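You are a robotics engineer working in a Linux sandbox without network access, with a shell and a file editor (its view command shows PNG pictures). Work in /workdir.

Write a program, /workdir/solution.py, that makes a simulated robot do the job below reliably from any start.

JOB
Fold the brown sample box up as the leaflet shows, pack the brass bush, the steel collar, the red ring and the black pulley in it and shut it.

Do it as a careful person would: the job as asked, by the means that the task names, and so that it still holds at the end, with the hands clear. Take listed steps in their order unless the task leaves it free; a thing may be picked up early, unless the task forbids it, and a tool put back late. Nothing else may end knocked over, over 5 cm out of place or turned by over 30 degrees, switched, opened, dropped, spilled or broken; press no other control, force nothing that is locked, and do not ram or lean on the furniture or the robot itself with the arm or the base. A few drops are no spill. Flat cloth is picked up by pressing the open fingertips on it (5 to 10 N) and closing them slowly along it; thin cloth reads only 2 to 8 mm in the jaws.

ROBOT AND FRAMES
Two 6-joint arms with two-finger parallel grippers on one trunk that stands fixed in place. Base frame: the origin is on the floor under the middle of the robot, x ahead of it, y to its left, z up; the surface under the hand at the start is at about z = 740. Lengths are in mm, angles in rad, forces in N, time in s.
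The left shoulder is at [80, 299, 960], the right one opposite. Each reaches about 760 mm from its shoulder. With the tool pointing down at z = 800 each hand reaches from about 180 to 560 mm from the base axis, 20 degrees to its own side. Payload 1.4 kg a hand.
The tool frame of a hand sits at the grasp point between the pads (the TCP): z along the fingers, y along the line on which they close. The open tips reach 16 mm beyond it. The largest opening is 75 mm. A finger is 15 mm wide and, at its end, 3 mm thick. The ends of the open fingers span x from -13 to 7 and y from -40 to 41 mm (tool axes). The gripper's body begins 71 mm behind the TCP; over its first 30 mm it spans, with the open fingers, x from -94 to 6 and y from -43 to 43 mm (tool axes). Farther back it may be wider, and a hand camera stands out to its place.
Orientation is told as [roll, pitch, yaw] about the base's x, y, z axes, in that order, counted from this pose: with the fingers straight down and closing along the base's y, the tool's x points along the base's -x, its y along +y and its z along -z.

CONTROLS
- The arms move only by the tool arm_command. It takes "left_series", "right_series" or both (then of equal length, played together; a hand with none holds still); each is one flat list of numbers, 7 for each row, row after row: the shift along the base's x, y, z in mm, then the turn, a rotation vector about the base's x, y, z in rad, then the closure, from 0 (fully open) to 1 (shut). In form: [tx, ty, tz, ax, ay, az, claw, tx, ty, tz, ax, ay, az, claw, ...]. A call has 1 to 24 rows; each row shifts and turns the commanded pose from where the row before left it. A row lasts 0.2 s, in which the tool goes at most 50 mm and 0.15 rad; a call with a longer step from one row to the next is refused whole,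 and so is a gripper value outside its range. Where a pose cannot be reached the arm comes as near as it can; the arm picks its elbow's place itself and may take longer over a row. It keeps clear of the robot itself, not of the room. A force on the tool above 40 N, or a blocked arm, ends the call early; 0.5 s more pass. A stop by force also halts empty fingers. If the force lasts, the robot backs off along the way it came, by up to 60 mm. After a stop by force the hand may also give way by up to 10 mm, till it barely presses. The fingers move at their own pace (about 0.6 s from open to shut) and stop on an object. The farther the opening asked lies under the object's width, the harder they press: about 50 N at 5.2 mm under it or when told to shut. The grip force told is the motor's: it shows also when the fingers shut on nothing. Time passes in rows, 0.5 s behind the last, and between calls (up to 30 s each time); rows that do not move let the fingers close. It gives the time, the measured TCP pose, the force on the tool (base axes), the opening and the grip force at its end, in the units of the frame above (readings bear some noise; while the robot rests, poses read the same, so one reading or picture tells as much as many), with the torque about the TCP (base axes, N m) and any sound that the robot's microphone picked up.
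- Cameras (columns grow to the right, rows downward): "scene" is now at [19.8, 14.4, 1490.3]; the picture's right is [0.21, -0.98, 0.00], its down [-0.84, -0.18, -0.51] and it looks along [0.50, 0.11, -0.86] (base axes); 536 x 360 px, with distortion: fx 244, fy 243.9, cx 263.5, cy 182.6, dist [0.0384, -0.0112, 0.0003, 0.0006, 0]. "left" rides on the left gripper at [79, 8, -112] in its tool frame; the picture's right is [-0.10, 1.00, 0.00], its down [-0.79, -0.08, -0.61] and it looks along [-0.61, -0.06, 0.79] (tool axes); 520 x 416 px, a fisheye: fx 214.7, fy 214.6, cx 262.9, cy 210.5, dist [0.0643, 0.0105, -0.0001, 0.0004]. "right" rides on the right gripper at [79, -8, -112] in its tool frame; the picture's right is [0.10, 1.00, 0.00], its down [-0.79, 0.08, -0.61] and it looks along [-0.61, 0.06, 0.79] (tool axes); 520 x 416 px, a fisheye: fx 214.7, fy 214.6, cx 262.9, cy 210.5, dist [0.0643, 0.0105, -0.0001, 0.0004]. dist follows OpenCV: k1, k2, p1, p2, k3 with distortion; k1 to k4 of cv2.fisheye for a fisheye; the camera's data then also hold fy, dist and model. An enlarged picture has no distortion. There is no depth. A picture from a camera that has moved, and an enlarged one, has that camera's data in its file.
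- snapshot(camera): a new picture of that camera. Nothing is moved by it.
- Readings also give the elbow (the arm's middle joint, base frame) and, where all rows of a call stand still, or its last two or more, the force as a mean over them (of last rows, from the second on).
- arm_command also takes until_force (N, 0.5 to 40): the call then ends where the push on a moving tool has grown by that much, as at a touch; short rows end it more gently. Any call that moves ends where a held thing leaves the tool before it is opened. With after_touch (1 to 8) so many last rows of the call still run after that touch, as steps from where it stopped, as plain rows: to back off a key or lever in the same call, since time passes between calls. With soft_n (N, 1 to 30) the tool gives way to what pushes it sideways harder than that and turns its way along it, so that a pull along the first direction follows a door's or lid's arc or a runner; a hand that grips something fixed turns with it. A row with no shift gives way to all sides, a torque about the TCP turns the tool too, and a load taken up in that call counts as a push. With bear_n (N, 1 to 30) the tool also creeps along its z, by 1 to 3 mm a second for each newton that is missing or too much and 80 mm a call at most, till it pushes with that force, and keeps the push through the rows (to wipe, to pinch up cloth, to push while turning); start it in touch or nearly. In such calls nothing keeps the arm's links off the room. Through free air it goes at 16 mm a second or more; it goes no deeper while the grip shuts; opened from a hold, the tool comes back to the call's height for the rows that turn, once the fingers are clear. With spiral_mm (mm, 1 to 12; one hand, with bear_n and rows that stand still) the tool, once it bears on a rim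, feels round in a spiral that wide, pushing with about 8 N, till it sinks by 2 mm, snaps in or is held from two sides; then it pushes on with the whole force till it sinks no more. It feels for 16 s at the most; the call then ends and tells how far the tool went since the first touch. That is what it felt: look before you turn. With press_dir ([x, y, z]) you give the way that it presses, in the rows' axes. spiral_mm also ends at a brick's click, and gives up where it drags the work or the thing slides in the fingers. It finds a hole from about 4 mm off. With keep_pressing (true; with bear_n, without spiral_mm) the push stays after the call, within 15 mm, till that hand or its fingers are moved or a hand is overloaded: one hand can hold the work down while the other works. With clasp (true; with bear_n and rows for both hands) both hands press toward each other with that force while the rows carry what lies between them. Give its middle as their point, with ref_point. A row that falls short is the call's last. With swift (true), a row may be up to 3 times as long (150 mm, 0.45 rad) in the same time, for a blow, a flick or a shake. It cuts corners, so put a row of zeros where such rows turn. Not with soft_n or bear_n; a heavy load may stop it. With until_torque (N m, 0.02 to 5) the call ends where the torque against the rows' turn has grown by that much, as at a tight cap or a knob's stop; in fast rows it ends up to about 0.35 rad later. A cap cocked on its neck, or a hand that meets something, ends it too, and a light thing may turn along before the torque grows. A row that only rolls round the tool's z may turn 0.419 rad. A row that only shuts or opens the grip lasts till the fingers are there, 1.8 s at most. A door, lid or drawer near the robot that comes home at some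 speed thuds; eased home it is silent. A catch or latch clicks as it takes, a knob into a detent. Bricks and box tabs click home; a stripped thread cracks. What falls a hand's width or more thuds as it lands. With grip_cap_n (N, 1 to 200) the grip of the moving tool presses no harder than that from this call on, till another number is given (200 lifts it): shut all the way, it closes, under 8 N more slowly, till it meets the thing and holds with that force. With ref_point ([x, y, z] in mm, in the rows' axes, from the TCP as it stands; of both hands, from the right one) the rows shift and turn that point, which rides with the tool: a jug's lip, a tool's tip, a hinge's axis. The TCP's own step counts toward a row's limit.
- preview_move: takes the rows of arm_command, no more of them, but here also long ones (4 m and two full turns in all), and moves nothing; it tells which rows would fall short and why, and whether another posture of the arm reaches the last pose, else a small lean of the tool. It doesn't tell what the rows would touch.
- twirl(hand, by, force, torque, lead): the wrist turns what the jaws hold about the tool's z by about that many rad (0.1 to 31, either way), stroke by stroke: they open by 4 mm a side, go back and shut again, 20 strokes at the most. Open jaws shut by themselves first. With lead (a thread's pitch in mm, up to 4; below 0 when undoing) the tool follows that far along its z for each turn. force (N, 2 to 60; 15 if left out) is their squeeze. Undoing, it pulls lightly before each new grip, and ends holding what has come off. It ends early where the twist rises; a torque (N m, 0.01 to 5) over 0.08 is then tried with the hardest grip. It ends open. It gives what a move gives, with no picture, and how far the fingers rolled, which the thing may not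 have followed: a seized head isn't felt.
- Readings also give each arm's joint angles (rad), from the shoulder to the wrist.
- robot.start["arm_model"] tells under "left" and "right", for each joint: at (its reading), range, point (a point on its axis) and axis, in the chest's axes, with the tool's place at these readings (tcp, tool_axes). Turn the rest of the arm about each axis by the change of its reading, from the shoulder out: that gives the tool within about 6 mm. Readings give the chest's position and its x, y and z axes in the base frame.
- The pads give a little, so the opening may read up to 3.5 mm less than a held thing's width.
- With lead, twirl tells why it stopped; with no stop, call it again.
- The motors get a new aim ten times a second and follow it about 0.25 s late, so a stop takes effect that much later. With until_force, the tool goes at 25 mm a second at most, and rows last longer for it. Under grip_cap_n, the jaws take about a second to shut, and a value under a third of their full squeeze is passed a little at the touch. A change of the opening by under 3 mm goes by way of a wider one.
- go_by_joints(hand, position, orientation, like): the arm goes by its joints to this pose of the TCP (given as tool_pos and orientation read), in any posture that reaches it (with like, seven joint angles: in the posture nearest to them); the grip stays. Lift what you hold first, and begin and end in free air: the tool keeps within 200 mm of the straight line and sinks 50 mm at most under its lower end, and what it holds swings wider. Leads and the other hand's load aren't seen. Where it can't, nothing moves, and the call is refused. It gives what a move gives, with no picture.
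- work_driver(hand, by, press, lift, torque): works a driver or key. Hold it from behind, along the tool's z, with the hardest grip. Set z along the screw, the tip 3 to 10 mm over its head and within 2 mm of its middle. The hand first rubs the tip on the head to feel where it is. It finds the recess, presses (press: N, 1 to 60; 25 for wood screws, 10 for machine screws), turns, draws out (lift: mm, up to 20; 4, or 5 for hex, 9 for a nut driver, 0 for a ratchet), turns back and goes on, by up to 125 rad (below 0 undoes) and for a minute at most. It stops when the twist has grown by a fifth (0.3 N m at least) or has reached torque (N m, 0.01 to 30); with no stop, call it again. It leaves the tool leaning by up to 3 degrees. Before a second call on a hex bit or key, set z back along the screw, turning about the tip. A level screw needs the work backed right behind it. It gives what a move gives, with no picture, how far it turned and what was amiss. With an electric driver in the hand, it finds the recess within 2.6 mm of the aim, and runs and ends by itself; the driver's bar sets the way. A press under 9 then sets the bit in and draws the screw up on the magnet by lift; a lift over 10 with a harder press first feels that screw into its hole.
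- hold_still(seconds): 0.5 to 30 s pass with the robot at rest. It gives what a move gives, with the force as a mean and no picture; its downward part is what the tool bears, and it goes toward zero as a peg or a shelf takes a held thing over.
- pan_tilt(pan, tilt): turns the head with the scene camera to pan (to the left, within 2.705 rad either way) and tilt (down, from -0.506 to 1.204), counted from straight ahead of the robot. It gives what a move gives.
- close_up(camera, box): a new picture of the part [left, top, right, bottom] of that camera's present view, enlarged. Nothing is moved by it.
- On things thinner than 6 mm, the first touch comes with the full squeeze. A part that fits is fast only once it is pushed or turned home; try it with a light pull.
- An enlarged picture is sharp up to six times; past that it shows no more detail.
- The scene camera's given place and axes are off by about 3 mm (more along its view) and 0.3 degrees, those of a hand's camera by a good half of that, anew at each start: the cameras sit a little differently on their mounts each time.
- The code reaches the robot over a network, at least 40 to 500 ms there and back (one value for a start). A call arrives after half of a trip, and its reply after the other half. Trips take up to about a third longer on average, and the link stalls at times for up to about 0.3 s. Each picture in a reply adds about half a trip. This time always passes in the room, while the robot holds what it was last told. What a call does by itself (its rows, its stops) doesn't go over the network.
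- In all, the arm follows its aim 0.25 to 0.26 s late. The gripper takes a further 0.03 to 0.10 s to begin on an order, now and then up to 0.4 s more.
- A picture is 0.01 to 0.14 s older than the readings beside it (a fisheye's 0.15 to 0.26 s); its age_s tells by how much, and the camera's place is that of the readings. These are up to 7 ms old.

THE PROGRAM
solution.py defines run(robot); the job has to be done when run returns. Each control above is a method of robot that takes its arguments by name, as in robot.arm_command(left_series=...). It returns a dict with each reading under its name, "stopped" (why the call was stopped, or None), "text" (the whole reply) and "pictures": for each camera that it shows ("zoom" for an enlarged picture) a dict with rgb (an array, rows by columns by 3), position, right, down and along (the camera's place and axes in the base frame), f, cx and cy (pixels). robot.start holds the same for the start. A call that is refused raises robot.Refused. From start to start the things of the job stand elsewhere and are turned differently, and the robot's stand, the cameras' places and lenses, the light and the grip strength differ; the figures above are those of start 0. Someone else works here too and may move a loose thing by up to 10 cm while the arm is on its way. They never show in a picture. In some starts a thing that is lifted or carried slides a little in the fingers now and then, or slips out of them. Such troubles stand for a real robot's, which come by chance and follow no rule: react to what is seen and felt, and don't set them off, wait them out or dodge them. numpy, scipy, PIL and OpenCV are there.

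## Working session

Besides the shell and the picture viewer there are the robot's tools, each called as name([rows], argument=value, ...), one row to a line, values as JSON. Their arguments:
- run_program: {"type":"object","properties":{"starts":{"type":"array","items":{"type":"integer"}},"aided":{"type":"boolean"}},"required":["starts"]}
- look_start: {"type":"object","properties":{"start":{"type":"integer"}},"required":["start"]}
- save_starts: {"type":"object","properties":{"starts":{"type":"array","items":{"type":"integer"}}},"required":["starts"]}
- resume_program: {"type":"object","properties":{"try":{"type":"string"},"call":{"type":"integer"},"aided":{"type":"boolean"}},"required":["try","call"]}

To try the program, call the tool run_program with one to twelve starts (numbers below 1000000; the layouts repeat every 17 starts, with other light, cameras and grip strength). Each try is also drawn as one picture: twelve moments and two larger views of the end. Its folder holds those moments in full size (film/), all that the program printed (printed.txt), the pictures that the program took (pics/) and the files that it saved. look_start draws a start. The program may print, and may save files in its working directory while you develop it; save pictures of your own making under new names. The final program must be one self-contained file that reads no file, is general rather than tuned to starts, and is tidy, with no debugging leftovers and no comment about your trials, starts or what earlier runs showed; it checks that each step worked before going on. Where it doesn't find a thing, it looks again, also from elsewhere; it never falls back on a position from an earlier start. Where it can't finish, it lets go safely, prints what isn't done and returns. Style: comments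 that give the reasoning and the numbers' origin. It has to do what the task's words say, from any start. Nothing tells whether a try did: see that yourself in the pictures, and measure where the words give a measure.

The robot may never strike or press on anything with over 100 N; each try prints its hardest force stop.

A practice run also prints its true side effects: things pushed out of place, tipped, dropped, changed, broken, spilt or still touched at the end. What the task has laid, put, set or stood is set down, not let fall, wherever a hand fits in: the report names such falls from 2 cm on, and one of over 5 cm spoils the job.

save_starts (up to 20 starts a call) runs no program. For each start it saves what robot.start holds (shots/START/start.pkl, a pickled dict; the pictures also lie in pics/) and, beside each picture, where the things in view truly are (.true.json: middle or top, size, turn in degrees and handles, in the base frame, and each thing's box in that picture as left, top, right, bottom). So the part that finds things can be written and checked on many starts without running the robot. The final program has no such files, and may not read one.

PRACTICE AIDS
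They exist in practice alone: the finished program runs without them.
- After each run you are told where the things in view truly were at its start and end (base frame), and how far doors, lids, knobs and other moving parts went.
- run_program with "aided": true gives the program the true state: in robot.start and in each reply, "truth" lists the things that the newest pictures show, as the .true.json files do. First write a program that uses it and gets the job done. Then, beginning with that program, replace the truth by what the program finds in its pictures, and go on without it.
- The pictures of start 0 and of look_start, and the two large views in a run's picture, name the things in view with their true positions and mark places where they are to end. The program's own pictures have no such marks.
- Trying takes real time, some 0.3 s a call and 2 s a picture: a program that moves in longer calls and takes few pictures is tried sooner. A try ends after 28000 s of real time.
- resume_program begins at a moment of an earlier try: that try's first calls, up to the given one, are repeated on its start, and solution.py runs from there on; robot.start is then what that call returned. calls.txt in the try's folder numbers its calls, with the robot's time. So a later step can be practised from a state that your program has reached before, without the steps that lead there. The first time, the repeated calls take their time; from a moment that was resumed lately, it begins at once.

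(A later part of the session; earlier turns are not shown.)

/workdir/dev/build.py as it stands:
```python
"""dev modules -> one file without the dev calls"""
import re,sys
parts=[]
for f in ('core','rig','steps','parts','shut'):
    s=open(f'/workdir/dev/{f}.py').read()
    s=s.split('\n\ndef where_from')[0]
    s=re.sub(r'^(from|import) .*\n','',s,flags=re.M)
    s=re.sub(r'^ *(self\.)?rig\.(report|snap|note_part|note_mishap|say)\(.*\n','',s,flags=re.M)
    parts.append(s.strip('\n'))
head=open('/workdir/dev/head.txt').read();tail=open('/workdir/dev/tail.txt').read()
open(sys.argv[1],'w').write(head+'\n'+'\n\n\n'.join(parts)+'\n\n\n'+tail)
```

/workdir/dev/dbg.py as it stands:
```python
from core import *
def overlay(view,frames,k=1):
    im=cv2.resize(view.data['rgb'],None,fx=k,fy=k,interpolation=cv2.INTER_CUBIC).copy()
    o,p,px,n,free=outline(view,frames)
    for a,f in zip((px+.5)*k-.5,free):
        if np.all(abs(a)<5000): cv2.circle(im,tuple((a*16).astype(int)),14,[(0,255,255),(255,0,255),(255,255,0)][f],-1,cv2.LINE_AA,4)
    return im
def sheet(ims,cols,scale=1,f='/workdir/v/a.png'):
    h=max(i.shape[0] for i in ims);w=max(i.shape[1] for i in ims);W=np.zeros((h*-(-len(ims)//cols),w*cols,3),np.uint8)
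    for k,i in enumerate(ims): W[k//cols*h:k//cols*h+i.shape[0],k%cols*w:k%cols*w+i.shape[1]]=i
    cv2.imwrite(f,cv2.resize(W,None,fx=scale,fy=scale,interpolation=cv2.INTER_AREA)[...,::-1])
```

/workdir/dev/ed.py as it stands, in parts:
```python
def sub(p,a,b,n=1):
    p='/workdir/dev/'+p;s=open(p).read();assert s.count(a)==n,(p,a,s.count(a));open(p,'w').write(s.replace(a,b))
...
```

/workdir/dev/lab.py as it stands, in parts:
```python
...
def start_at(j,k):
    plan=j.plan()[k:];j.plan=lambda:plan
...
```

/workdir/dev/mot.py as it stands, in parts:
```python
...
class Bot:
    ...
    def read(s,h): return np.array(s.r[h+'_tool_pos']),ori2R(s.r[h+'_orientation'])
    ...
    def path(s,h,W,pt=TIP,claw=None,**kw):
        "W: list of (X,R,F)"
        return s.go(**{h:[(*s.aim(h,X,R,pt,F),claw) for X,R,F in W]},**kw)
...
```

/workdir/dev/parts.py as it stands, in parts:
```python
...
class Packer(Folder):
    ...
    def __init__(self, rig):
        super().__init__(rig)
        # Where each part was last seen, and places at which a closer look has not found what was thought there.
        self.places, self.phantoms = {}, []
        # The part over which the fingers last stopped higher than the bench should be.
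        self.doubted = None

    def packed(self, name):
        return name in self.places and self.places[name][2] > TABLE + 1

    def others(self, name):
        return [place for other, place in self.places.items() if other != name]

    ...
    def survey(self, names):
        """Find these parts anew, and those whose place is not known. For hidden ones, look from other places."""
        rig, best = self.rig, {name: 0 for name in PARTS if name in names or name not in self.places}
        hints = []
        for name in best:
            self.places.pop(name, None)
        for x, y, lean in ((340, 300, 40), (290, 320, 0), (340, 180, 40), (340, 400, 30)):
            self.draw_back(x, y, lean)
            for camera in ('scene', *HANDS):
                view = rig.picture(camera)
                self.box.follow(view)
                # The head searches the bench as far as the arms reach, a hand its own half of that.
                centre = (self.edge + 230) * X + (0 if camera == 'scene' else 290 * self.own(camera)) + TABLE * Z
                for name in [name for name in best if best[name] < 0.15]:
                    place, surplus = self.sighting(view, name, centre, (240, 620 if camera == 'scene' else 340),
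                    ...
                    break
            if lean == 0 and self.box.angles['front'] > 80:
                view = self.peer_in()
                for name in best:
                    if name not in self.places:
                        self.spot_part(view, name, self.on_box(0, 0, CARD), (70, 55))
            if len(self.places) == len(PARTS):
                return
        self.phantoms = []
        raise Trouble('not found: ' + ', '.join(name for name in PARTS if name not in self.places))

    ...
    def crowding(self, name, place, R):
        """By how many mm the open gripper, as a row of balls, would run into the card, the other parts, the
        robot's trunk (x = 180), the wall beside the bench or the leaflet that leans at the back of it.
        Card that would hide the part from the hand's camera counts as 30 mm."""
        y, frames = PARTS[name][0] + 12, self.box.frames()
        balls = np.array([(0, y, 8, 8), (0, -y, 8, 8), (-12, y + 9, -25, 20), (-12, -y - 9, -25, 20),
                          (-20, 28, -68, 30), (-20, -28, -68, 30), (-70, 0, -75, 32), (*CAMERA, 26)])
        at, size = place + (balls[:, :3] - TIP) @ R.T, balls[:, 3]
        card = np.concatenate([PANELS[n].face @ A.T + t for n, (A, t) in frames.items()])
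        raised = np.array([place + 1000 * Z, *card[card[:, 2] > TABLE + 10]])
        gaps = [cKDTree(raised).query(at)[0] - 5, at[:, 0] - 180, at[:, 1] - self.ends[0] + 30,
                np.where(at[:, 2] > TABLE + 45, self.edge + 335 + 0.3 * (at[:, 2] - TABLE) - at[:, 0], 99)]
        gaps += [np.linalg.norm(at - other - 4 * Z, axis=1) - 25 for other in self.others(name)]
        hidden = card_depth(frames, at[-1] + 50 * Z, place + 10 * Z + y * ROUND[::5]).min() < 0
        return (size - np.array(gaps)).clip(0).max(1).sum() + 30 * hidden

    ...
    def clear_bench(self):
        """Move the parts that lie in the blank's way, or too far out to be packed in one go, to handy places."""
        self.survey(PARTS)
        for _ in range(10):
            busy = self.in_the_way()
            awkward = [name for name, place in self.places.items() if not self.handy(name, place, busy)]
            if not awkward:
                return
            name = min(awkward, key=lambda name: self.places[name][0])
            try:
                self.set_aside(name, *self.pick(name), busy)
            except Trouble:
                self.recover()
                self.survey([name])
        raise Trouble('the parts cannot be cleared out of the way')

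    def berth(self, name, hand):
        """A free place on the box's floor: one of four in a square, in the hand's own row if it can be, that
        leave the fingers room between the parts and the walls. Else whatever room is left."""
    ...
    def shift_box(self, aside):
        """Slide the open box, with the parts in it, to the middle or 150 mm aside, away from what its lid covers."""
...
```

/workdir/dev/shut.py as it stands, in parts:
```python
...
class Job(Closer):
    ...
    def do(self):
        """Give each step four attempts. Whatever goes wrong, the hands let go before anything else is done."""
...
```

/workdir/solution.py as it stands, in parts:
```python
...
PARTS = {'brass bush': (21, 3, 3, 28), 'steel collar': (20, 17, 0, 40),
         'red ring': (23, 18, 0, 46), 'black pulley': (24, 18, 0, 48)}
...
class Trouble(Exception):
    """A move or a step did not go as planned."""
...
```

```bash
cd /workdir; cat dev/shut.py; cat dev/driver.py dev/drv_shut.py; cat dev/head.txt dev/tail.txt
```

```text
from parts import *

# ---------------------------------------------------------------- shutting


class Closer(Packer):
    """Shuts the lid. Its wings and flap rest some 13 degrees short of square, so each would land on a wall unless
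    a finger holds it in while the lid comes down."""

    @property
    def inward(self):
        """The sign of u toward the robot."""
        return 1 if self.near == '+' else -1

    def in_lid(self, lid, u, s, depth):
        """A point that turns with the lid: u toward the robot, s from its crease, and so deep under it."""
        R, t = self.box.frames(back=90, lid=lid)['lid']
        return R @ [self.inward * u, PANELS['lid'].at[1] + s, depth] + t

    def astride(self, lid, roll, opening, force=2, twist=0, u=29):
        """Aim for the rear hand with one fingertip on the lid. Rolled, it has the other down beside the near wing.
        Twisted by 90 degrees, it has its camera toward the robot. Its wrist follows the lid from 38 degrees on."""
        across, along, under = self.box.frames(back=90, lid=max(lid, 38))['lid'][0].T
        near = self.inward * across
        z = np.cos(rad(roll)) * under - np.sin(rad(roll)) * near
        R = np.c_[-along, np.cross(z, -along), z]
        side = np.sign(R[:, 1] @ near)
        return self.rig.aim(self.rear, self.in_lid(lid, u, 112, -2), R @ turn(Z, rad(twist * side)),
                            TIP - side * opening / 2 * Y, force * unit(under - Z), opening=opening)

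    def rear_tips(self):
        """The rear hand's inner and outer fingertip: toward the robot, above the lid's crease, and forward of it."""
        rig, (R, t) = self.rig, self.box.frames(back=90, lid=0)['lid']
        tips = [(rig.where(self.rear, TIP + s * rig.width(self.rear) / 2 * Y)[0] - t) @ R for s in (-1, 1)]
        return sorted(((tip - PANELS['lid'].at) * [self.inward, 1, 1] for tip in tips), key=lambda tip: tip[0])

    def lid_reached(self):
        """The lid's angle as the fingertip on it tells."""
        _, up, forward = self.rear_tips()[0]
        return deg(np.arctan2(forward + 2, up))

    @property
    def lid_seen(self):
        """The lid's angle as the pictures tell. A back wall that leans out takes as much off it."""
        return self.box.angles['lid'] + self.box.angles['back'] - 90

    def see_lid(self, **angles):
        """Look from the lead hand at the lid that the rear one holds."""
        self.believe(back=(90, 2), lid=(self.lid_reached() - 1, 5), **angles)
        self.rig.say('felt %.0f' % self.lid_reached())
        self.rig.look(self.lead)
        return self.lid_seen

    def lid_over(self):
        """With the lead hand holding the box, the rear hand pushes the back wall upright and the lid on to 32
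        degrees, where the wings are just short of the side walls, and gets astride the lid's near edge."""
        rig, lead, rear = self.rig, self.lead, self.rear
        c = Crease(rig, 'back', -X)
        rig.travel(rear, c.point(120, 215), c.tool(-25), opening=0, clear=215)
        self.believe(back=(self.box.angles['back'] - 3, 6))
        rig.look(rear)
        self.hold_front(self.middle, rear)
        c, back, lid = Crease(rig, 'back', -X, 29), self.box.angles['back'], self.box.angles['lid']
        rig.move({rear: [rig.aim(rear, c.point(*(polar(215, back + lid) + [15, 25])), c.tool(-45)),
                         rig.aim(rear, *self.on_lid(c, back, lid, 175, 12)[:2]),
                         rig.aim(rear, *self.on_lid(c, back, lid, off=6))]}, step=25)
        rig.move({rear: [rig.aim(rear, *self.on_lid(c, b, lid + 9, r, force=2))
                         for b, r in np.linspace((back, 124), (90, 112), 5)]}, step=15)
        rig.move({rear: [self.astride(a, 0, 0, twist=twist) for a, twist in np.linspace((14, 80), (24, 0), 5)]},
                 step=12)
        rig.move({rear: [self.astride(25, *way) for way in ((0, 25), (0, 50), (0, 75), (10, 75), (20, 75))]}, step=8)
        self.believe(back=(90, 1), lid=(25, 4), **{'back ear' + k: (90, 1) for k in '+-'})
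        self.box.follow(rig.picture(rear))
        rig.move({rear: [self.astride(26, *way) for way in ((22, 69), (23, 62), (24, 55))]}, step=8)
        rig.report(rear, 'lid', 'astride')
        # The lead hand rolls out from under the flap about its outer tip, which keeps the box from sliding off.
        f = Crease(rig, 'front', -X)
        rig.push(lead, [rig.aim(lead, f.point(CARD / 2, up), f.tool(tilt), f.tip(opening / 2), -f.out, opening=opening)
                        for up, tilt, opening in ((32, 0, 9), (34, -8, 20), (38, -28, 26), (40, -50, 26))],
                 step=8, spin=0.1)
        rig.move({rear: [self.astride(32, 24, 55)]}, step=8)

    def tuck_wings(self, half, jaws):
        """Each hand holds one wing `half` mm from the lid's middle (the side walls' faces are at 90) while the lid
        comes down, the rear one with its jaws narrowed to `jaws` mm. Tells whether they went in; if not, the lid
        is let back up."""
        rig, lead, rear = self.rig, self.lead, self.rear
        f = Crease(rig, 'front', -X)
        R, edge = f.tool(-50), TIP + [6, 0, -2]
        rig.move({lead: [rig.aim(lead, f.point(25, 62), R, opening=26),
                         rig.aim(lead, f.point(35, 105), R, opening=0)]}, step=15)
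        rig.move({lead: [rig.aim(lead, self.in_lid(36, -115, s, depth), R, edge)
                         for s, depth in ((140, 90), (110, 35), (110, 35))]})
        rig.learn_lag(lead)
        lid = self.see_lid(**{'wing' + self.near: (108, 10)})
        rig.settle(lead, self.in_lid(lid, -108, 88, 22), R, edge, tries=1)
        rig.settle(lead, self.in_lid(lid, -half, 88, 22), R, edge, within=3)
        # The near wing's spring shoves the soft arm aside, so that is sent farther till its fingertip is there.
        u = 29
        for _ in range(3):
            out = self.rear_tips()[1][0] - half
            rig.report(rear, 'lid', 'far wing %.1f' % out)
            if out < 1.5:
                break
            u -= min(1.3 * out, 8)
            rig.move({rear: [self.astride(32, 24, 55, u=u)] * 2}, step=4)
        # Part of that only slides the box along. Narrowing the jaws bends the wing in against the tip on the lid,
        # by 1.5 degrees a mm, whatever the arm's error.
        rig.move({rear: [self.astride(32, 24, jaws, u=u)] * 2}, step=4)
        rig.report(rear, 'lid', 'squeezed')
        rig.move({lead: [rig.aim(lead, self.in_lid(a, -half, 88, 22), R, edge) for a in (46, 58)],
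                  rear: [self.astride(a, 24, jaws, u=u) for a in (46, 58)]}, step=6)
        lid = self.lid_reached()
        rig.report(rear, 'lid', 'wings in %.0f' % lid)
        # The lead hand is near the end of its reach there, so it draws back toward the robot as it leaves.
        away = [rig.aim(lead, self.in_lid(58, *place), R, edge) for place in ((-110, 88, 22), (-94, 180, 15))]
        rig.move({lead: away + [rig.aim(lead, f.point(25, 100), R)] * 3,
                  rear: [self.astride(min(58, lid), *way) for way in ((21, 67), (15, 75))]}, step=20)
        rig.learn_lag(lead)
        # A wing that stands on its side wall stops the lid at about 42 degrees.
        if self.see_lid(**{'wing' + k: (89, 2) for k in '+-'}) > 49:
            return True
        rig.move({rear: [self.astride(*way) for way in (
            (30, 15, 75), (26, 22, 69), (26, 23, 62), (26, 24, 55), (32, 24, 55))]}, step=8)
        return False

    def tuck_flap(self, over):
        """The lead hand bends the flap in to `over` degrees (it passes the front wall from 97 on) while the lid
        comes down. Tells whether it went in; if not, the lid is let back up."""
        rig, lead, rear = self.rig, self.lead, self.rear
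        R, lid = Crease(rig, 'front', -X).tool(-55), self.lid_seen
        # The rear hand's aim for 58 degrees holds the lid at what has just been seen, unless it sticks lower down.
        ahead = min(lid - 58, 5)

        def on_flap(lid, flap, r, force=0):
            A, t = self.box.frames(back=90, lid=lid, flap=flap)['flap']
            return A @ (PANELS['flap'].at + [-8 * self.inward, r, -CARD]) + t, R, TIP, force * A[:, 2]

        rig.settle(lead, *on_flap(lid, min(self.box.angles['flap'], 79) - 17, 28)[:2], tries=1)
        rig.move({lead: [rig.aim(lead, *on_flap(lid, flap, 27, force)) for flap, force in ((85, 1), (over, 3))]},
                 step=5)
        # The fingertip climbs the flap as that goes down, so that it stays over the front wall.
        for a, flap, r in ((68, over, 26), (73, over - 2, 24), (79, over - 7, 20)):
            rig.move({lead: [rig.aim(lead, *on_flap(a, flap, r, 3))], rear: [self.astride(a - ahead, 15, 75, 3)]},
                     step=4)
        rig.move({lead: [rig.aim(lead, on_flap(79, 101, 20)[0] - k * R[:, 2], R) for k in (10, 70, 70, 70)]}, step=15)
        self.see_lid(flap=(92, 5))
        rig.move({rear: [self.astride(a, 15, 75, force) for a, force in ((84, 3), (90, 4))]}, step=5)
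        # A flap that stands on the front wall stops the lid at about 73 degrees; it is not forced.
        if self.lid_reached() > 80:
            rig.move({rear: [self.astride(90, 15, 75, 9)]}, step=5)
            rig.wait(2)
        rig.report(rear, 'lid', 'pressed %.0f' % self.lid_reached())
        if self.lid_reached() > 83:
            return True
        rig.move({rear: [self.astride(a, 15, 75) for a in (73, 65, 58)],
                  lead: [rig.aim(lead, Crease(rig, 'front', -X).point(25, 100), R)]}, step=8)
        self.see_lid(flap=(72, 12))
        return False

    def regain_lid(self):
        """Put the hands back to where tuck_wings leaves them, at a lid whose wings are in already."""
        rig, f = self.rig, Crease(self.rig, 'front', -X)
        rig.travel(self.lead, f.point(25, 100), f.tool(-50), opening=0, clear=160)
        p, R, _ = self.astride(self.lid_seen, 15, 75, 0)
        rig.travel(self.rear, p - 35 * R[:, 2], R, 0 * Z, 75, clear=215)
        rig.move({self.rear: [self.astride(a, 15, 75) for a in (self.lid_seen, 58)]}, step=6)
        self.see_lid(flap=(self.box.angles['flap'], 10))


# ---------------------------------------------------------------- the job


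class Job(Closer):
    """The leaflet's steps in their order. Each starts from what the pictures show, so it can be taken up again."""
    # Stages at which the front wall and the lid come to rest if they are let go half-way.
    ROLLS = [dict(front=f, top=t, inner=i) for f, t, i in ((30, 5, 16), (45, 55, 25), (60, 60, 70), (88, 78, 102))]
    LIDS = [dict(back=b, lid=l, flap=f)
            for b, l, f in ((0, 0, 77), (28, 0, 77), (47, 22, 77), (78, 59, 40), (85, 62, 80), (90, 90, 89))]

    def __init__(self, rig):
        super().__init__(rig)
        # Whether the parts are out of the way, and how many mm the box may lie off the station.
        self.cleared, self.slack = False, 24

    def bring(self, crease=None):
        """Have the box at the station, where the hands reach all of its creases. One that is to be pressed on
        has to lie over the bench, and so far out that the gripper clears the trunk."""
        pressed = crease is not None and crease[-1] == self.near and self.bend(crease) < 38
        self.station[0] = max(self.edge + (115 if crease else 88), 388)
        for _ in range(4):
            gap = self.gap(self.station)
            astray = np.hypot(*gap[:2]) > self.slack or abs(gap[2]) > self.slack / 240 or (
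                pressed and Crease(self.rig, crease, Y).origin[0] < max(self.edge + 13, 286))
            self.slack = 24
            if astray and self.held_down:
                self.let_go(self.rear)
            if not self.cleared or np.hypot(*gap[:2]) > 50:
                self.clear_bench()
                self.cleared = True
            if not astray:
                return
            self.drag()
            self.park(*HANDS)
            self.rig.look('scene')
        raise Trouble('the box does not come to where the hands can work on it')

    def stand_up(self, hand, name, along=0):
        """Work on a panel till it is seen to stay up. From 38 degrees on a finger fits under it."""
        for _ in range(10):
            if self.bend(name) > MOST - 5:
                return
            self.bring(name)
            (self.roll if self.bend(name) < 38 else self.overfold)(hand, name, along)
        raise Trouble(f'the {name} does not stay up')

    def sides(self):
        for k in (self.near, self.far):
            self.stand_up(self.lead, 'side' + k, 25)

    def ears(self):
        for name in (ear + k for ear in ('back ear', 'front ear') for k in (self.far, self.near)):
            for _ in range(3):
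                if self.box.angles[name] > MOST - 7:
                    break
                self.bring()
                self.hold_down()
                self.fold_ear(name)
            else:
                raise Trouble(f'the {name} does not stay in')

    def front(self):
        self.hold_down()
        if self.box.angles['front'] < 15:
            self.raise_front()
        if self.bend('inner') < 38:
            self.fold_top()
        self.lock_front()
        self.let_go(self.rear)
        self.park(*HANDS)

    def wings(self):
        for name, along in (('wing' + self.near, 0), ('wing' + self.far, 0), ('flap', 30)):
            self.stand_up(self.rear, name, along)

    def back(self):
        if self.box.angles['back'] + self.box.angles['lid'] < 8:
            self.lift_lid()
        else:
            self.hold_ears()
        self.raise_back()
        self.centre_box()

    def fill(self):
        """Pack the parts, and count them in a last look from above before the lid hides them."""
        self.pack()
        self.park(self.rear)
        view = self.peer_in()
        missing = [name for name in PARTS if not self.spot_part(view, name, self.places[name], (25, 25))]
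        self.park(self.lead)
        if missing:
            self.survey(missing)
            if not all(map(self.packed, PARTS)):
                raise Trouble('not in the box: ' + ', '.join(missing))

    def shut(self):
        """Tuck the wings and then the flap in, farther at each attempt, and see that the lid stays down alone."""
        # The wings reach the side walls at 42 degrees, so a lid that rests lower has them in already.
        if self.lid_seen < 44:
            self.lid_over()
            if not any(self.tuck_wings(half, jaws) for half, jaws in ((84, 47), (81, 43), (78, 39))):
                raise Trouble('the wings do not go in')
        else:
            self.regain_lid()
        if not any(self.tuck_flap(over) for over in (117, 127, 137)):
            raise Trouble('the flap does not go in')
        self.let_go(self.rear)
        self.park(*HANDS)
        self.believe(back=(90, 1), lid=(90, 3), flap=(89, 2))
        self.review(self.LIDS[1:-1])
        # With its flap not in, the lid springs up to 50 degrees, or sticks at 73 on the front wall.
        if self.lid_seen < 78:
            raise Trouble('the lid does not stay shut')

    def review(self, guesses):
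        """See from all three cameras whether the creases are as believed, or have sprung to one of the guesses."""
        self.box.choose([self.rig.picture(camera) for camera in ('scene', *HANDS)], [{}, *guesses])

    def back_off(self, guesses):
        """After a mishap: let go of everything, draw the hands straight back, and see how things stand."""
        rig = self.rig
        self.held_down, self.slack = False, 10
        with suppress(Trouble):
            self.recover()
        for hand in HANDS:
            point, R = rig.where(hand)
            if point[2] < TABLE + 160:
                with suppress(Trouble):
                    rig.push(hand, [rig.aim(hand, point, R)], step=10)
                with suppress(Trouble):
                    rig.push(hand, [(*rig.sent[hand], min(75, rig.width(hand) + 20))], grip_cap_n=200)
                    p, R = rig.sent[hand]
                    rig.push(hand, [(p - 55 * R[:, 2], R, None)], step=12)
        for hand in HANDS:
            with suppress(Trouble):
                self.park(hand)
        self.box.loosen(15, 0.08)
        with suppress(Trouble):
            self.review(guesses)

    def plan(self):
        """Each step with its name, and with the stages at which a mishap may leave it."""
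        return [('finding the box', self.find_box, []),
                ('raising the sides', self.sides, []),
                ('turning the ears in', self.ears, []),
                ('rolling the front wall in', self.front, self.ROLLS),
                ('raising the wings and the flap', self.wings, []),
                ('raising the back wall', self.back, self.LIDS[:2]),
                ('packing the parts', self.fill, []),
                ('shutting the lid', self.shut, self.LIDS[1:])]

    def do(self):
        """Give each step four attempts. Whatever goes wrong, the hands let go before anything else is done."""
        plan = self.plan()
        for index, (_, step, guesses) in enumerate(plan):
            for _ in range(4):
                self.rig.say('== ' + step.__name__)
                try:
                    step()
                    break
                except Exception as mishap:
                    reason = str(mishap)
                    self.rig.note_mishap(mishap)
                    self.back_off(guesses)
            else:
                print(f'Stopped ({reason}). Not done: ' + ', '.join(what for what, _, _ in plan[index:]) + '.')
                return
        print('The box is folded, packed and shut.')
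import sys
sys.path.insert(0,'/workdir/dev')
from lab import *
from shut import *
@guarded
def run(g,j):
    j.do()
import sys
sys.path.insert(0,'/workdir/dev')
from lab import *
from shut import *
@guarded
def run(g,j):
    start_at(j,7)
    j.do()
"""Folds the brown sample box as its leaflet shows, packs the four turned parts into it and shuts it.

The blank is modelled as 15 rigid panels joined by creases. A Kalman filter fits that model to the edges in every
picture, and with it the errors of the soft arms, so that each fold is aimed from a close look and checked by
another. The arms have no force sensor: forces are set by aiming beyond what is touched.

Lengths are in mm, forces in N and moments in N mm. Crease angles, tilts and leans are in degrees, other angles in rad.
"""
import re
import time
from contextlib import suppress

import cv2
import numpy as np
from scipy.spatial import cKDTree
from scipy.spatial.transform import Rotation
def run(robot):
    Job(Rig(robot)).do()
```

```bash
cd /workdir; grep -n "def find_part" -A75 dev/core.py; grep -n "^PARTS" -B4 -A8 dev/core.py; cat dev/lab.py
```

```text
523:def find_part(view, name, centre, reach, taken=()):
524-    """Where the part stands, within `reach` (x, y) of `centre` and not on a place that another one has taken,
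525-    and how sure that is (0..1)."""
526-    places = np.mgrid[-reach[0]:reach[0] + 1:5, -reach[1]:reach[1] + 1:5, :1].reshape(3, -1).T + centre
527-    for other in taken:
528-        places = places[np.linalg.norm(places - other, axis=1) > 28]
529-    if len(places) < 4:
530-        return centre, 0
531-    # Colours bleed over some three pixels, which from afar is a centimetre. So the search, on a grid of 5 mm,
532-    # samples well off the rim; the exact place is then where the step right at the rim is sharpest.
533-    pixel = view.pixel(centre)
534-    score = np.concatenate([likeness(view, name, some, 6, 4 + 2.5 * pixel)[0] for some in np.array_split(places, 4)])
535-    places = places[score.argmax()] + np.mgrid[-10:11, -10:11, :1].reshape(3, -1).T
536-    pixel = view.pixel(places[0])
537-    sharp = likeness(view, name, places, 1.5 + pixel, 1.5 + pixel)[1]
538-    weight = (sharp - 0.85 * sharp.max()).clip(1e-9)
539-    return weight @ places / weight.sum(), score.max()
478-# ---------------------------------------------------------------- the parts
479-
480-# Radius and height of the widest face that shows from above (the bush's is its foot flange), height of the
481-# fingertips that hold it (on that flange), and its width there. Measured on enlarged pictures.
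482:PARTS = {'brass bush': (21, 3, 3, 28), 'steel collar': (20, 17, 0, 40),
483-         'red ring': (23, 18, 0, 46), 'black pulley': (24, 18, 0, 48)}
484-ROUND = np.array([turn(Z, a) @ X for a in np.arange(20) * np.pi / 10])
485-
486-
487-def likeness(view, name, places, within, without):
488-    """How well the picture shows a part standing at each place: its colour so many mm within its rim and the
489-    ground's so many without. Gives the share of the rim where both hold, and the mean step in colour there.
490-    Places above the bench's top are on card."""
"""Development wrapper: log, truth, overlays, resume."""
import pickle, glob, os, time, traceback
import rig as _rig
from rig import *
from dbg import overlay
np.set_printoptions(precision=1,suppress=True,linewidth=200)
LOG=open('log.txt','w')
def log(*a): print(*a,file=LOG,flush=True)
SHORT={'right side':'side+','left side':'side-','right front ear':'front ear+','left front ear':'front ear-','right back ear':'back ear+','left back ear':'back ear-','front wall':'front','wall top':'top','inner wall':'inner','back wall':'back','lid':'lid','lid flap':'flap','right lid wing':'wing+','left lid wing':'wing-'}
AB={n:''.join(w[0] for w in n.split())+(n[-1] if n[-1] in '+-' else n[1]) for n in HINGES}
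START=int(os.getcwd().split('start')[-1]) if 'start' in os.getcwd() else -1
CUR=[None];_follow=Tracker.follow
def follow(box,view):
    r=_follow(box,view);s=CUR[0]
    if s: cv2.imwrite(f'ov{s.n:03d}.png',overlay(view,box.frames())[...,::-1]);log('  look',view.camera,'%.2f'%r,s.state())
    return r
Tracker.follow=follow
def _tinit(t,*a):
    Exception.__init__(t,*a)
    if CUR[0] and 'not reach' not in a[0] and 'stopped' not in a[0]: log('  ??',CUR[0].n,a[0][:120])
Trouble.__init__=_tinit
def start_at(j,k):
    plan=j.plan()[k:];j.plan=lambda:plan
class Lab(Rig):
    def __init__(s,robot):
        s.clicks=0;s.truth={};s.n=0;s.rec=[];s.np=0;s.resumed=False
        if robot.start['t']>0.5:
            r=robot.start;best=(1e9,)
            for f in sorted(glob.glob(f'/workdir/runs/*start{START}/state.pkl'))[-40:]:
                fh=open(f,'rb')
                while True:
                    try: key,blob=pickle.load(fh)
                    except Exception: break
                    d=abs(r['t']-key[0])*.05+sum(np.linalg.norm(np.array(r[h+'_tool_pos'])-k) for h,k in zip(HANDS,key[1:]))
                    if d<=best[0]+1e-9: best=(d,blob,f)
            s.__dict__.update(pickle.loads(best[1]));s.robot=robot;s.reply={**s.reply,**r};s.resumed=True;s.box.__dict__.setdefault('casts',{c:np.array([v,0]) for c,v in s.box.__dict__.get('grey',{}).items()});log('resumed',round(best[0],2),best[2],'call',s.n)
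        else: Rig.__init__(s,robot)
        s.note(robot.start)
    def note(s,r):
        for t in r.get('truth',[]): s.truth[t['name']]=t
        now={t['name']:t for t in r.get('truth',[])}
        if now: s.fresh=set(now)
        if 'brown sample box lid' in now and 'brown sample box' in now and 'brown sample box back wall' not in now:
            d=np.array(now['brown sample box lid']['pivot'])-now['brown sample box']['centre'];n='brown sample box back wall'
            s.truth[n]={'now':deg(np.arctan2(d[2]-125*np.sin(rad(now['brown sample box']['tilt'])),np.hypot(*d[:2])-76.5))};s.fresh.add(n)
    def save(s):
        s.job={k:v for k,v in s.jobref.__dict__.items() if k not in('rig','box','plan')};d={k:v for k,v in s.__dict__.items() if k not in('robot','reply','jobref')};d['reply']={k:v for k,v in s.reply.items() if k not in('pictures','truth','text')}
        with open('state.pkl','ab') as f: pickle.dump(((s.reply['t'],*[np.array(s.reply[h+'_tool_pos']) for h in HANDS]),pickle.dumps(d)),f)
    def call(s,name,**k):
        s.save()
        r=Rig.call(s,name,**k);s.n+=1;s.note(r)
        if name in('arm_command','hold_still'):
            extra=[l for l in r['text'].split('\n') if l and not l.startswith(('t:','left_','right_','chest','head','left joints','right joints','stops so far'))]
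            if extra: log('   >',s.n,' | '.join(extra)[:220])
        return r
    def ta(s): return {SHORT[n[17:]]:t['now'] for n,t in s.truth.items() if 'now' in t and n[17:] in SHORT}
    def tpose(s):
        b=s.truth['brown sample box'];return np.array([*b['centre'][:2],rad(b['yaw'])])
    def state(s):
        p=s.box.pose;ta=s.ta();A=s.box.angles;o=f"#{s.n} t{s.reply['t']:.0f} box {p[0]:.0f},{p[1]:.0f},{deg(p[2])%360:.0f}"
        if 'brown sample box' in s.truth:
            b=s.truth['brown sample box'];o+=f" (true {b['centre'][0]:.0f},{b['centre'][1]:.0f},{b['yaw']%360:.0f} z{b['centre'][2]-740:.0f} tilt{b['tilt']})"
        return o+' '+' '.join(f"{AB[n]}={A[n]:.0f}"+(f"({ta[n]:.0f})" if n in ta else '') for n in HINGES if abs(A[n])>2 or abs(ta.get(n,0))>2)
    def picture(s,camera):
        view=Rig.picture(s,camera)
        pickle.dump((view.data,camera,view.q,s.box.x,s.box.P,s.box.casts,{**s.ta(),**{n:s.truth[n] for n in PARTS if n in s.fresh}}),open(f'view{s.n:03d}.pkl','wb'))
        cv2.imwrite(f'ov{s.n:03d}.png',view.data['rgb'][...,::-1]);CUR[0]=s;return view
    def report(s,h,name,tag):
        r=s.reply;ta={SHORT[n[17:]]:t['now'] for n,t in s.truth.items() if 'now' in t and n[17:] in SHORT and n in s.fresh};log('   ',s.n,tag,name,'w%.1f g%.0f'%(s.width(h),r[h+'_grip_force']),'F',np.array(r[h+'_force']),'M',np.array(r[h+'_moment'])*10,' '.join(f'{AB[n]}={a:.1f}' for n,a in ta.items() if abs(a)>2 and name in PANELS and (n==name or n in ancestry(name) or name in ancestry(n) or name=='front' and n[:4] in('side','fron') or name=="lid" and n[:4]!="fron" and n not in("top","inner"))))
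    def note_mishap(s,t): s.say('TROUBLE '+repr(t)[:160]+' @ '+' '.join(f'{f.name}:{f.lineno}' for f in traceback.extract_tb(t.__traceback__)[1:]))
    def say(s,t): log('  !!',s.n,t)
    def note_part(s,name,p,cam):
        t=s.truth.get(name)
        log('   ',s.n,'part',name,cam,p if p is None else p-TABLE*Z,'err',None if p is None or t is None else (p-t['centre'])[:2],'true z',t and (t['centre'][2]-740,t['tilt']))
    def snap(s,camera,box=None):
        picture=(s.call('snapshot',camera=camera)['pictures'][camera] if box is None else s.call('close_up',camera=camera,box=box)['pictures']['zoom'])
        cv2.imwrite(f'ov{s.n:03d}.png',picture['rgb'][...,::-1])
def guarded(f):
    def run(robot):
        from shut import Job
        g=Lab(robot);job=Job(g)
        if g.resumed: job.__dict__.update(g.job);job.rig=g;job.box=g.box
        g.jobref=job
        try: f(g,job)
        except Exception: log(''.join(l+'\n' for l in traceback.format_exc().split('\n')[-14:] if '^^' not in l and '~~' not in l))
        g.save();log('END',g.state())
    return run
```

```bash
cd /workdir; awk '/== fill/{f=1} f' runs/108_start408/log.txt | cut -c1-170 | grep -v "look " | head -60; cat dev/ed.py; grep -n "def draw_back" -A16 dev/steps.py; grep -n "def travel" -A32 dev/rig.py
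```

```text
  !! 497 == fill
  !! 500 brass bush left 1.00
    500 part brass bush left [284.7 510.6   0. ] err [-23.3   9.6] true z (10.0, 0)
  !! 503 brass bush left 1.00
    503 part brass bush left [285.1 510.4  -0. ] err [-22.9   9.4] true z (10.0, 0)
    506 ground 2.4 brass bush w65.6 g0 F [0.9 0.7 5.7] M [ 0.6  2.  -0.4] 
  !! 506 brass bush left 1.00
    506 part brass bush left [281.  506.6  -0. ] err [-27.    5.6] true z (10.0, 0)
    511 gripped brass bush w26.9 g50 F [0.1 0.3 2.4] M [0.1 0.5 0. ] 
   > 512 stopped in row 9 (left hand): the held thing left the tool; the commanded pose is now the measured one
  !! 514 brass bush scene 0.40
  !! 515 brass bush left 0.55
  !! 516 brass bush right 0.62
  !! 518 brass bush scene 0.45
  !! 519 brass bush left 0.65
  !! 520 brass bush right 0.62
  !! 522 brass bush left 0.00
    522 part brass bush left None err None true z (21.0, 39)
  !! 524 brass bush scene 0.05
  !! 525 brass bush left 0.07
  !! 526 brass bush right 0.31
  !! 528 brass bush scene 0.45
  !! 529 brass bush left 0.70
  !! 530 brass bush right 0.61
  ?? 530 not found: brass bush
    536 pinched front w8.8 g50 F [-0.5  0.7  0.5] M [-0.2  0.9  0.4] s+=88.7 fr=89.6 to=79.8 in=100.7 s-=88.7
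  !! 546 brass bush scene 0.45
  !! 547 brass bush left 0.59
  !! 548 brass bush right 0.00
  !! 550 brass bush scene 0.45
  !! 551 brass bush left 0.60
  !! 552 brass bush right 0.06
  !! 554 brass bush left 0.05
    554 part brass bush left None err None true z (21.0, 39)
  !! 556 brass bush scene 0.18
  !! 557 brass bush left 0.25
  !! 558 brass bush right 0.00
  !! 560 brass bush scene 0.45
  !! 561 brass bush left 0.65
  !! 562 brass bush right 0.03
  ?? 562 not found: brass bush
  !! 562 TROUBLE Trouble('not found: brass bush') @ fill:256 pack:341 survey:90
  !! 567 == fill
  !! 569 brass bush scene 0.40
  !! 570 brass bush left 0.60
  !! 571 brass bush right 0.03
  !! 573 brass bush scene 0.45
  !! 574 brass bush left 0.60
  !! 575 brass bush right 0.07
  !! 577 brass bush left 0.00
    577 part brass bush left None err None true z (21.0, 39)
  !! 579 brass bush scene 0.15
  !! 580 brass bush left 0.27
  !! 581 brass bush right 0.00
  !! 583 brass bush scene 0.40
  !! 584 brass bush left 0.69
  !! 585 brass bush right 0.13
  ?? 585 not found: brass bush
  !! 587 brass bush scene 0.45
  !! 588 brass bush left 0.63
def sub(p,a,b,n=1):
    p='/workdir/dev/'+p;s=open(p).read();assert s.count(a)==n,(p,a,s.count(a));open(p,'w').write(s.replace(a,b))
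def between(p,a,b,new):
    p='/workdir/dev/'+p;s=open(p).read();i=s.index(a);k=s.index(b,i) if b else len(s);open(p,'w').write(s[:i]+new+s[k:])
121:    def draw_back(self, x=340, y=300, lean=40):
122-        """Lean both hands back: they then hide little from the head, and their cameras look over the bench."""
123-        self.rig.move({h: self.rig.route(h, x * X + y * self.own(h) + 920 * Z, leaning(0, lean, 180),
124-                                         opening=75, clear=175) for h in HANDS}, grip_cap_n=200)
125-
126-    def drag(self):
127-        """Slide the box to the station under both hands' shut fingertips, which press on it with 6 N each.
128-        They grip card twice as well as the bench does; its friction takes a pull of about 3 N from each."""
129-        rig, box = self.rig, self.box
130-        u = np.clip((390 - box.pose[0]) / np.cos(box.pose[2]), -55, 55) * (box.angles['side' + self.near] < 15)
131-        # The hand cameras point at the robot and would meet its body from fingertips nearer than x = 295.
132-        spots = {h: next(((u, v) for v in row if self.on_box(u, v, 0)[0] > 295), (u, row[-1])) for h, row in (
133-            (self.lead, (-140, -105) if box.angles['front'] < 15 else (25,)), (self.rear, (230, 200, 170)))}
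134-        # Inside the box the gripper has to stand nearly upright to clear the walls.
135-        tools = {h: leaning(0, 10 if spots[h][1] == 25 else 25, 90 * self.own(h)[1]) for h in HANDS}
136-
137-        def aims(z, pose=None, force=None):
201:    def travel(self, hand, point, R, at=TIP, opening=None, clear=70):
202-        """Go to a pose in free air by way of `route`."""
203-        self.move({hand: self.route(hand, point, R, at, opening, clear)}, grip_cap_n=200)
204-        self.learn_lag(hand)
205-
206-    def settle(self, hand, point, R, at=TIP, within=1.5, tries=2):
207-        """Go the last bit to a pose in free air and work off what sag and friction leave of the way."""
208-        for _ in range(tries):
209-            self.move({hand: [self.aim(hand, point, R, at)] * 2}, step=15)
210-            self.learn_lag(hand)
211-            if np.linalg.norm(self.where(hand, at)[0] - point) < within:
212-                break
```

```bash
cd /workdir; cp dev/parts.py dev/parts_100.bak; cat > /tmp/e.py <<'EOF'
from ed import *
sub('parts.py',"""        self.places, self.phantoms = {}, []
""","""        self.places, self.phantoms = {}, []
        # Places at which a part that was not found seemed to be: the fingers keep away from them if they can.
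        self.strays = []
""")
sub('parts.py',"""        hints = []
        for name in best:
            self.places.pop(name, None)
""","""        hints, self.strays = [], []
        for name in best:
            self.places.pop(name, None)
""")
sub('parts.py',"""        self.phantoms = []
        raise Trouble('not found""","""        self.phantoms, self.strays = [], [place for _, name, place in hints if name not in self.places]
        raise Trouble('not found""")
sub('parts.py',"axis=1) - 25 for other in self.others(name)]","axis=1) - 25 for other in self.others(name) + self.strays]")
sub('parts.py',"""                except Trouble:
                    self.shift_box(aside=True)
                    self.survey([])
            loose = [name for name in PARTS if not self.packed(name)]
""","""                except Trouble:
                    # A dropped part may lean on another one till that is taken away, or have rolled under the lid.
                    if all(map(self.packed, self.places)):
                        self.shift_box(aside=True)
                        self.survey([])
            loose = [name for name in PARTS if name in self.places and not self.packed(name)]
""")
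EOF
cd dev; PYTHONPATH=.:$PYTHONPATH python3 /tmp/e.py; cd ..
cat > dev/drv_fill.py <<'EOF'
import sys
sys.path.insert(0,'/workdir/dev')
from lab import *
from shut import *
@guarded
def run(g,j):
    j.__dict__.setdefault('strays',[])
    j.places.pop('brass bush',None)
    start_at(j,6)
    j.do()
EOF
cp dev/drv_fill.py solution.py; sed -n 510,516p runs/108_start408/calls.txt | cut -c1-120
```

```text
510 860.9 s arm_command
511 861.9 s arm_command
512 864.3 s arm_command
513 867.4 s arm_command
514 867.9 s snapshot
515 868.6 s snapshot
516 869.3 s snapshot
```

resume_program(try="108_start408", call=513, aided=true)

```text
start 408: the program ran to its end; ended at 1159 s after 178 calls; force stops 0; side effects: none; picture: runs/109_start408/film.png
truly, at the start (base frame, mm): brown sample box middle [463.0, 143.0, 741.0], turned 170.0 degrees; brass bush middle [308.0, 501.0, 750.0], turned 49.0 degrees; brown sample box inside top [463.0, 141.0, 743.0], turned 170.0 degrees; steel collar middle [524.0, -161.0, 748.0], turned 71.0 degrees; red ring middle [423.0, -233.0, 749.0], turned 56.0 degrees; black pulley middle [324.0, 431.0, 749.0], turned 2.0 degrees; brown sample box right lid wing middle [325.0, -35.0, 741.0], turned to 0.0 degrees (shut 90.0, open 0.0); brown sample box right back ear middle [332.0, 64.0, 741.0], turned to 0.0 degrees (shut 90.0, open 0.0); brown sample box right front ear middle [367.0, 264.0, 741.0], turned to -0.0 degrees (shut 90.0, open 0.0); brown sample box lid middle [429.0, -50.0, 741.0], turned to 0.0 degrees (shut 90.0, open 0.0); brown sample box lid flap middle [413.0, -140.0, 741.0], turned to 0.0 degrees (shut 90.0, open 0.0); brown sample box right side middle [349.0, 163.0, 741.0], turned to 0.0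 degrees (shut 90.0, open 0.0); brown sample box back wall middle [446.0, 44.0, 741.0], turned to -0.0 degrees (shut 90.0, open 0.0); brown sample box front wall middle [481.0, 242.0, 741.0], turned to -0.0 degrees (shut 90.0, open 0.0); brown sample box wall top middle [485.0, 269.0, 741.0], turned to -0.0 degrees (shut 90.0, open 0.0); brown sample box inner wall middle [490.0, 296.0, 741.0], turned to 0.0 degrees (shut 90.0, open 0.0)
truly, at the end (base frame, mm): brown sample box inside top [406.0, 6.0, 743.0], turned 178.0 degrees; brown sample box wall top middle [408.0, 82.0, 790.0], turned to 79.5 degrees (shut 90.0, open 0.0); brown sample box front wall middle [408.0, 85.0, 766.0], turned to 89.5 degrees (shut 90.0, open 0.0); brown sample box inner wall middle [408.0, 78.0, 767.0], turned to 99.5 degrees (shut 90.0, open 0.0); brown sample box back wall middle [403.0, -68.0, 766.0], turned to 90.5 degrees (shut 90.0, open 0.0); brown sample box right side middle [314.0, 11.0, 766.0], turned to 89.5 degrees (shut 90.0, open 0.0); brown sample box right lid wing middle [318.0, 8.0, 768.0], turned to 87.8 degrees (shut 90.0, open 0.0); brown sample box lid middle [406.0, 4.0, 786.0], turned to 92.1 degrees (shut 90.0, open 0.0); brown sample box left side middle [497.0, 5.0, 766.0], turned to 89.5 degrees (shut 90.0, open 0.0)
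truly, parts that move: brown sample box right lid wing turns from 90 (shut) to 0 (open) degrees: 0 at the start, 0 to 139.3 on the way, 87.8 at the end; brown sample box right back ear turns from 90 (shut) to 0 (open) degrees: 0 at the start, -4.9 to 134.6 on the way, 91.5 at the end; brown sample box right front ear turns from 90 (shut) to 0 (open) degrees: -0 at the start, -4.7 to 137.5 on the way, 89.6 at the end; brown sample box lid turns from 90 (shut) to 0 (open) degrees: 0 at the start, -1.7 to 92.1 on the way, 92.1 at the end; brown sample box lid flap turns from 90 (shut) to 0 (open) degrees: 0 at the start, 0 to 138.7 on the way, 88.2 at the end; brown sample box right side turns from 90 (shut) to 0 (open) degrees: 0 at the start, 0 to 137.9 on the way, 89.5 at the end; brown sample box back wall turns from 90 (shut) to 0 (open) degrees: -0 at the start, -1.8 to 90.6 on the way, 90.5 at the end; brown sample box front wall turns from 90 (shut) to 0 (open) degrees: -0 at the start, -0.2 to 91 on the way, 89.5 at the end
The box is folded, packed and shut.
```

```bash
cd /workdir; cp dev/solution_100.py solution.py; cut -c1-150 runs/109_start408/log.txt | grep -v "look " | grep -E "part|TROUBLE|\?\?|>|==|gripped|set " | head -70
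```

```text
  !! 516 == fill
    526 part brass bush left None err None true z (21.0, 39)
  ?? 534 not found: brass bush
    537 part black pulley left [299.7 434.1   0. ] err [-24.3   4.1] true z (9.0, 0)
    540 part black pulley left [298.2 436.    0. ] err [-25.8   6. ] true z (9.0, 0)
    543 part black pulley left [293.2 433.    0. ] err [-30.8   3. ] true z (9.0, 0)
    548 gripped black pulley w46.8 g50 F [-0.1 -0.6  1.6] M [ 0.5 -0.4 -0.2] 
    555 set 0.4 black pulley w46.8 g50 F [-1.6  1.1  5.1] M [-1.  -0.2 -0.1] 
    559 part black pulley left [349.2  38.1   3. ] err [-14.8   6.1] true z (12.0, 0)
    563 part brass bush left [323.1 473.5   0. ] err [-19.9   7.5] true z (10.0, 0)
    566 part brass bush left [319.8 474.8   0. ] err [-23.2   8.8] true z (10.0, 0)
    569 part brass bush left [316.2 472.5   0. ] err [-26.8   6.5] true z (10.0, 0)
    574 gripped brass bush w26.7 g50 F [-1.  -0.5  0.3] M [ 0.3 -0.2  0.2] 
    581 set 0.8 brass bush w26.7 g50 F [-1.2  0.5  4.4] M [-0.7  0.1  0.2] 
    585 part brass bush left [416.2  43.6   3. ] err [-12.8   7.6] true z (13.0, 0)
    589 part red ring right [ 364.5 -341.6   -0. ] err [-6.5  3.4] true z (9.0, 0)
    592 part red ring right [ 365.  -341.6   -0. ] err [-6.   3.4] true z (9.0, 0)
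    597 gripped red ring w44.9 g50 F [-0.1 -0.8  1.8] M [-0.8  0.5 -0.4] 
    604 set 1.3 red ring w44.9 g50 F [-0.9 -1.8  5.9] M [1.  0.4 0.3] 
    608 part red ring right [355.1 -27.3   3. ] err [-8.9  5.7] true z (12.0, 0)
    611 part steel collar right [ 442.3 -339.8   -0. ] err [-5.7  6.2] true z (8.0, 0)
    614 part steel collar right [ 443.3 -339.8   -0. ] err [-4.7  6.2] true z (8.0, 0)
    619 gripped steel collar w38.8 g50 F [-0.2  0.7 -0.5] M [-0.1 -0.1  0. ] 
   > 620 stopped in row 8 (right hand): the held thing left the tool; the commanded pose is now the measured one
    622 part steel collar scene [ 439.7 -328.1   -0. ] err [-3.3  8.9] true z (8.0, 0)
    624 part steel collar right [ 436.6 -329.3   -0. ] err [-6.4  7.7] true z (8.0, 0)
    626 part steel collar right [ 437.2 -331.7   -0. ] err [-5.8  5.3] true z (8.0, 0)
    629 part steel collar right [ 437.7 -331.7   -0. ] err [-5.3  5.3] true z (8.0, 0)
    634 gripped steel collar w38.8 g50 F [-0.4  0.8  0. ] M [-0.2 -0.3 -0.2] 
    641 set 2.0 steel collar w38.8 g50 F [-0.9 -0.6  4.5] M [ 1.  -0.2  0. ] 
    645 part steel collar right [421.4 -23.7   3. ] err [-8.6  7.3] true z (11.0, 0)
    649 part brass bush left [417.   42.6   3. ] err [-12.    6.6] true z (13.0, 0)
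    649 part steel collar left [419.2 -23.5   3. ] err [-10.8   7.5] true z (11.0, 0)
    649 part red ring left [354.3 -25.2   3. ] err [-9.7  7.8] true z (12.0, 0)
    649 part black pulley left [352.1  37.6   3. ] err [-11.9   5.6] true z (12.0, 0)
  !! 650 == shut
```

View /workdir/runs/109_start408/film.png

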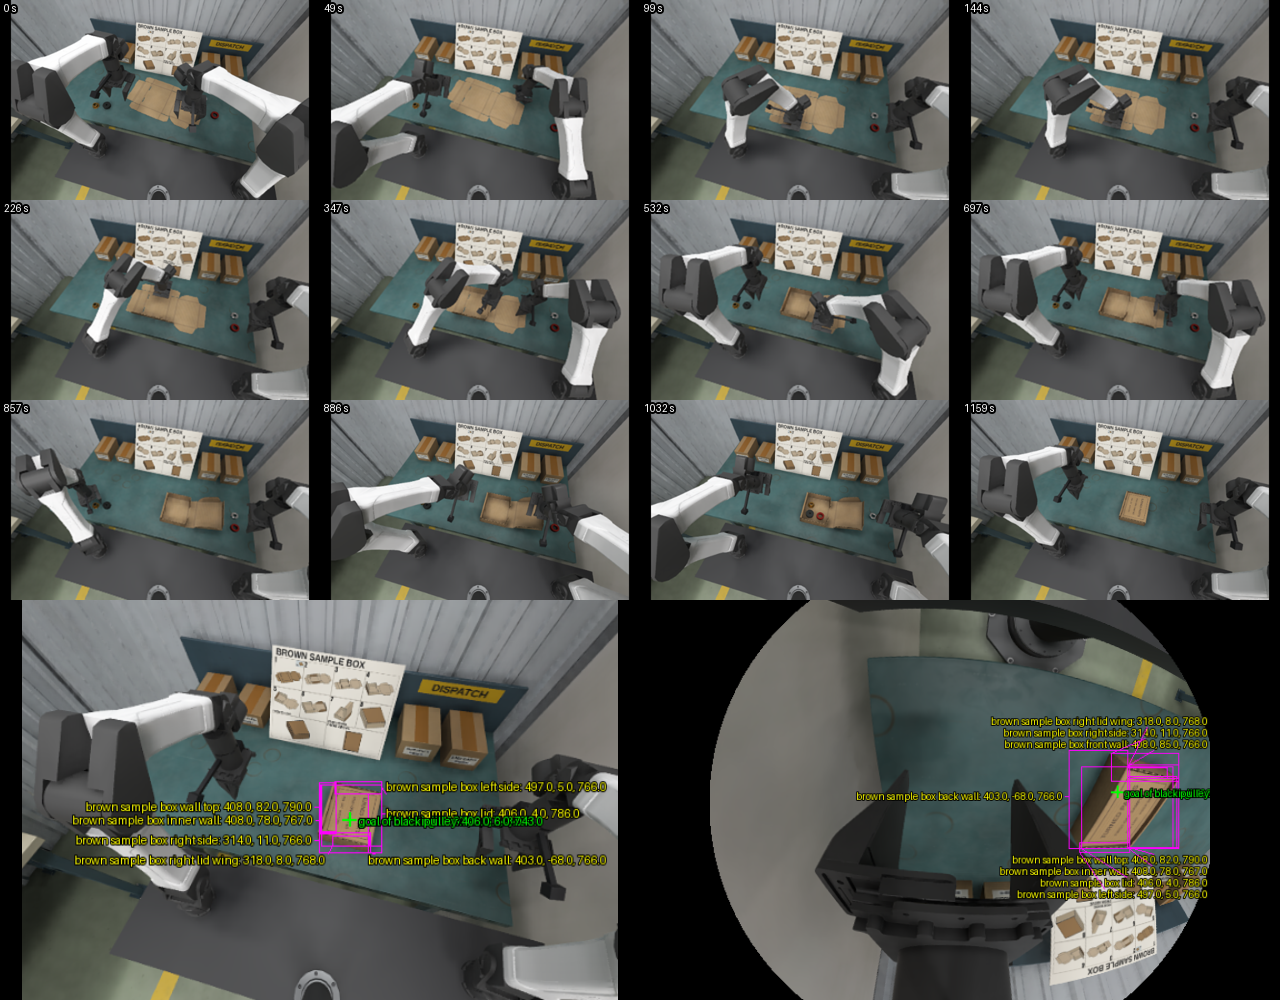

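```bash
cd /workdir; python3 dev/build.py solution.py; python3 dev/lint.py solution.py; awk 'length>120' solution.py; grep -nE "rig\.(say|report|snap|note_)|truth|open\(|pickle" solution.py; grep -niE "\b(trial|start [0-9]|runs?|earlier)\b" solution.py; python3 -c "import ast;ast.parse(open('solution.py').read())"; cp solution.py dev/solution_110.py; wc -l solution.py; diff dev/solution_100.py solution.py | grep -c '^[<>]'
```

```text
never used run
undefined set()
unused globals set()
64:    """One flat piece of the blank. Its hinge runs through `at`; `out` points from there into the piece."""
89:    """The blank as measured on enlarged pictures (mm). Origin: middle of the floor; v runs toward the lid.
1105:        # The wrist bends only so far away from the robot. Where it runs out, the box is drawn nearer meanwhile.
1561:        """By how many mm the open gripper, as a row of balls, would run into the card, the other parts, the
2146:def run(robot):
2147 solution.py
110
```

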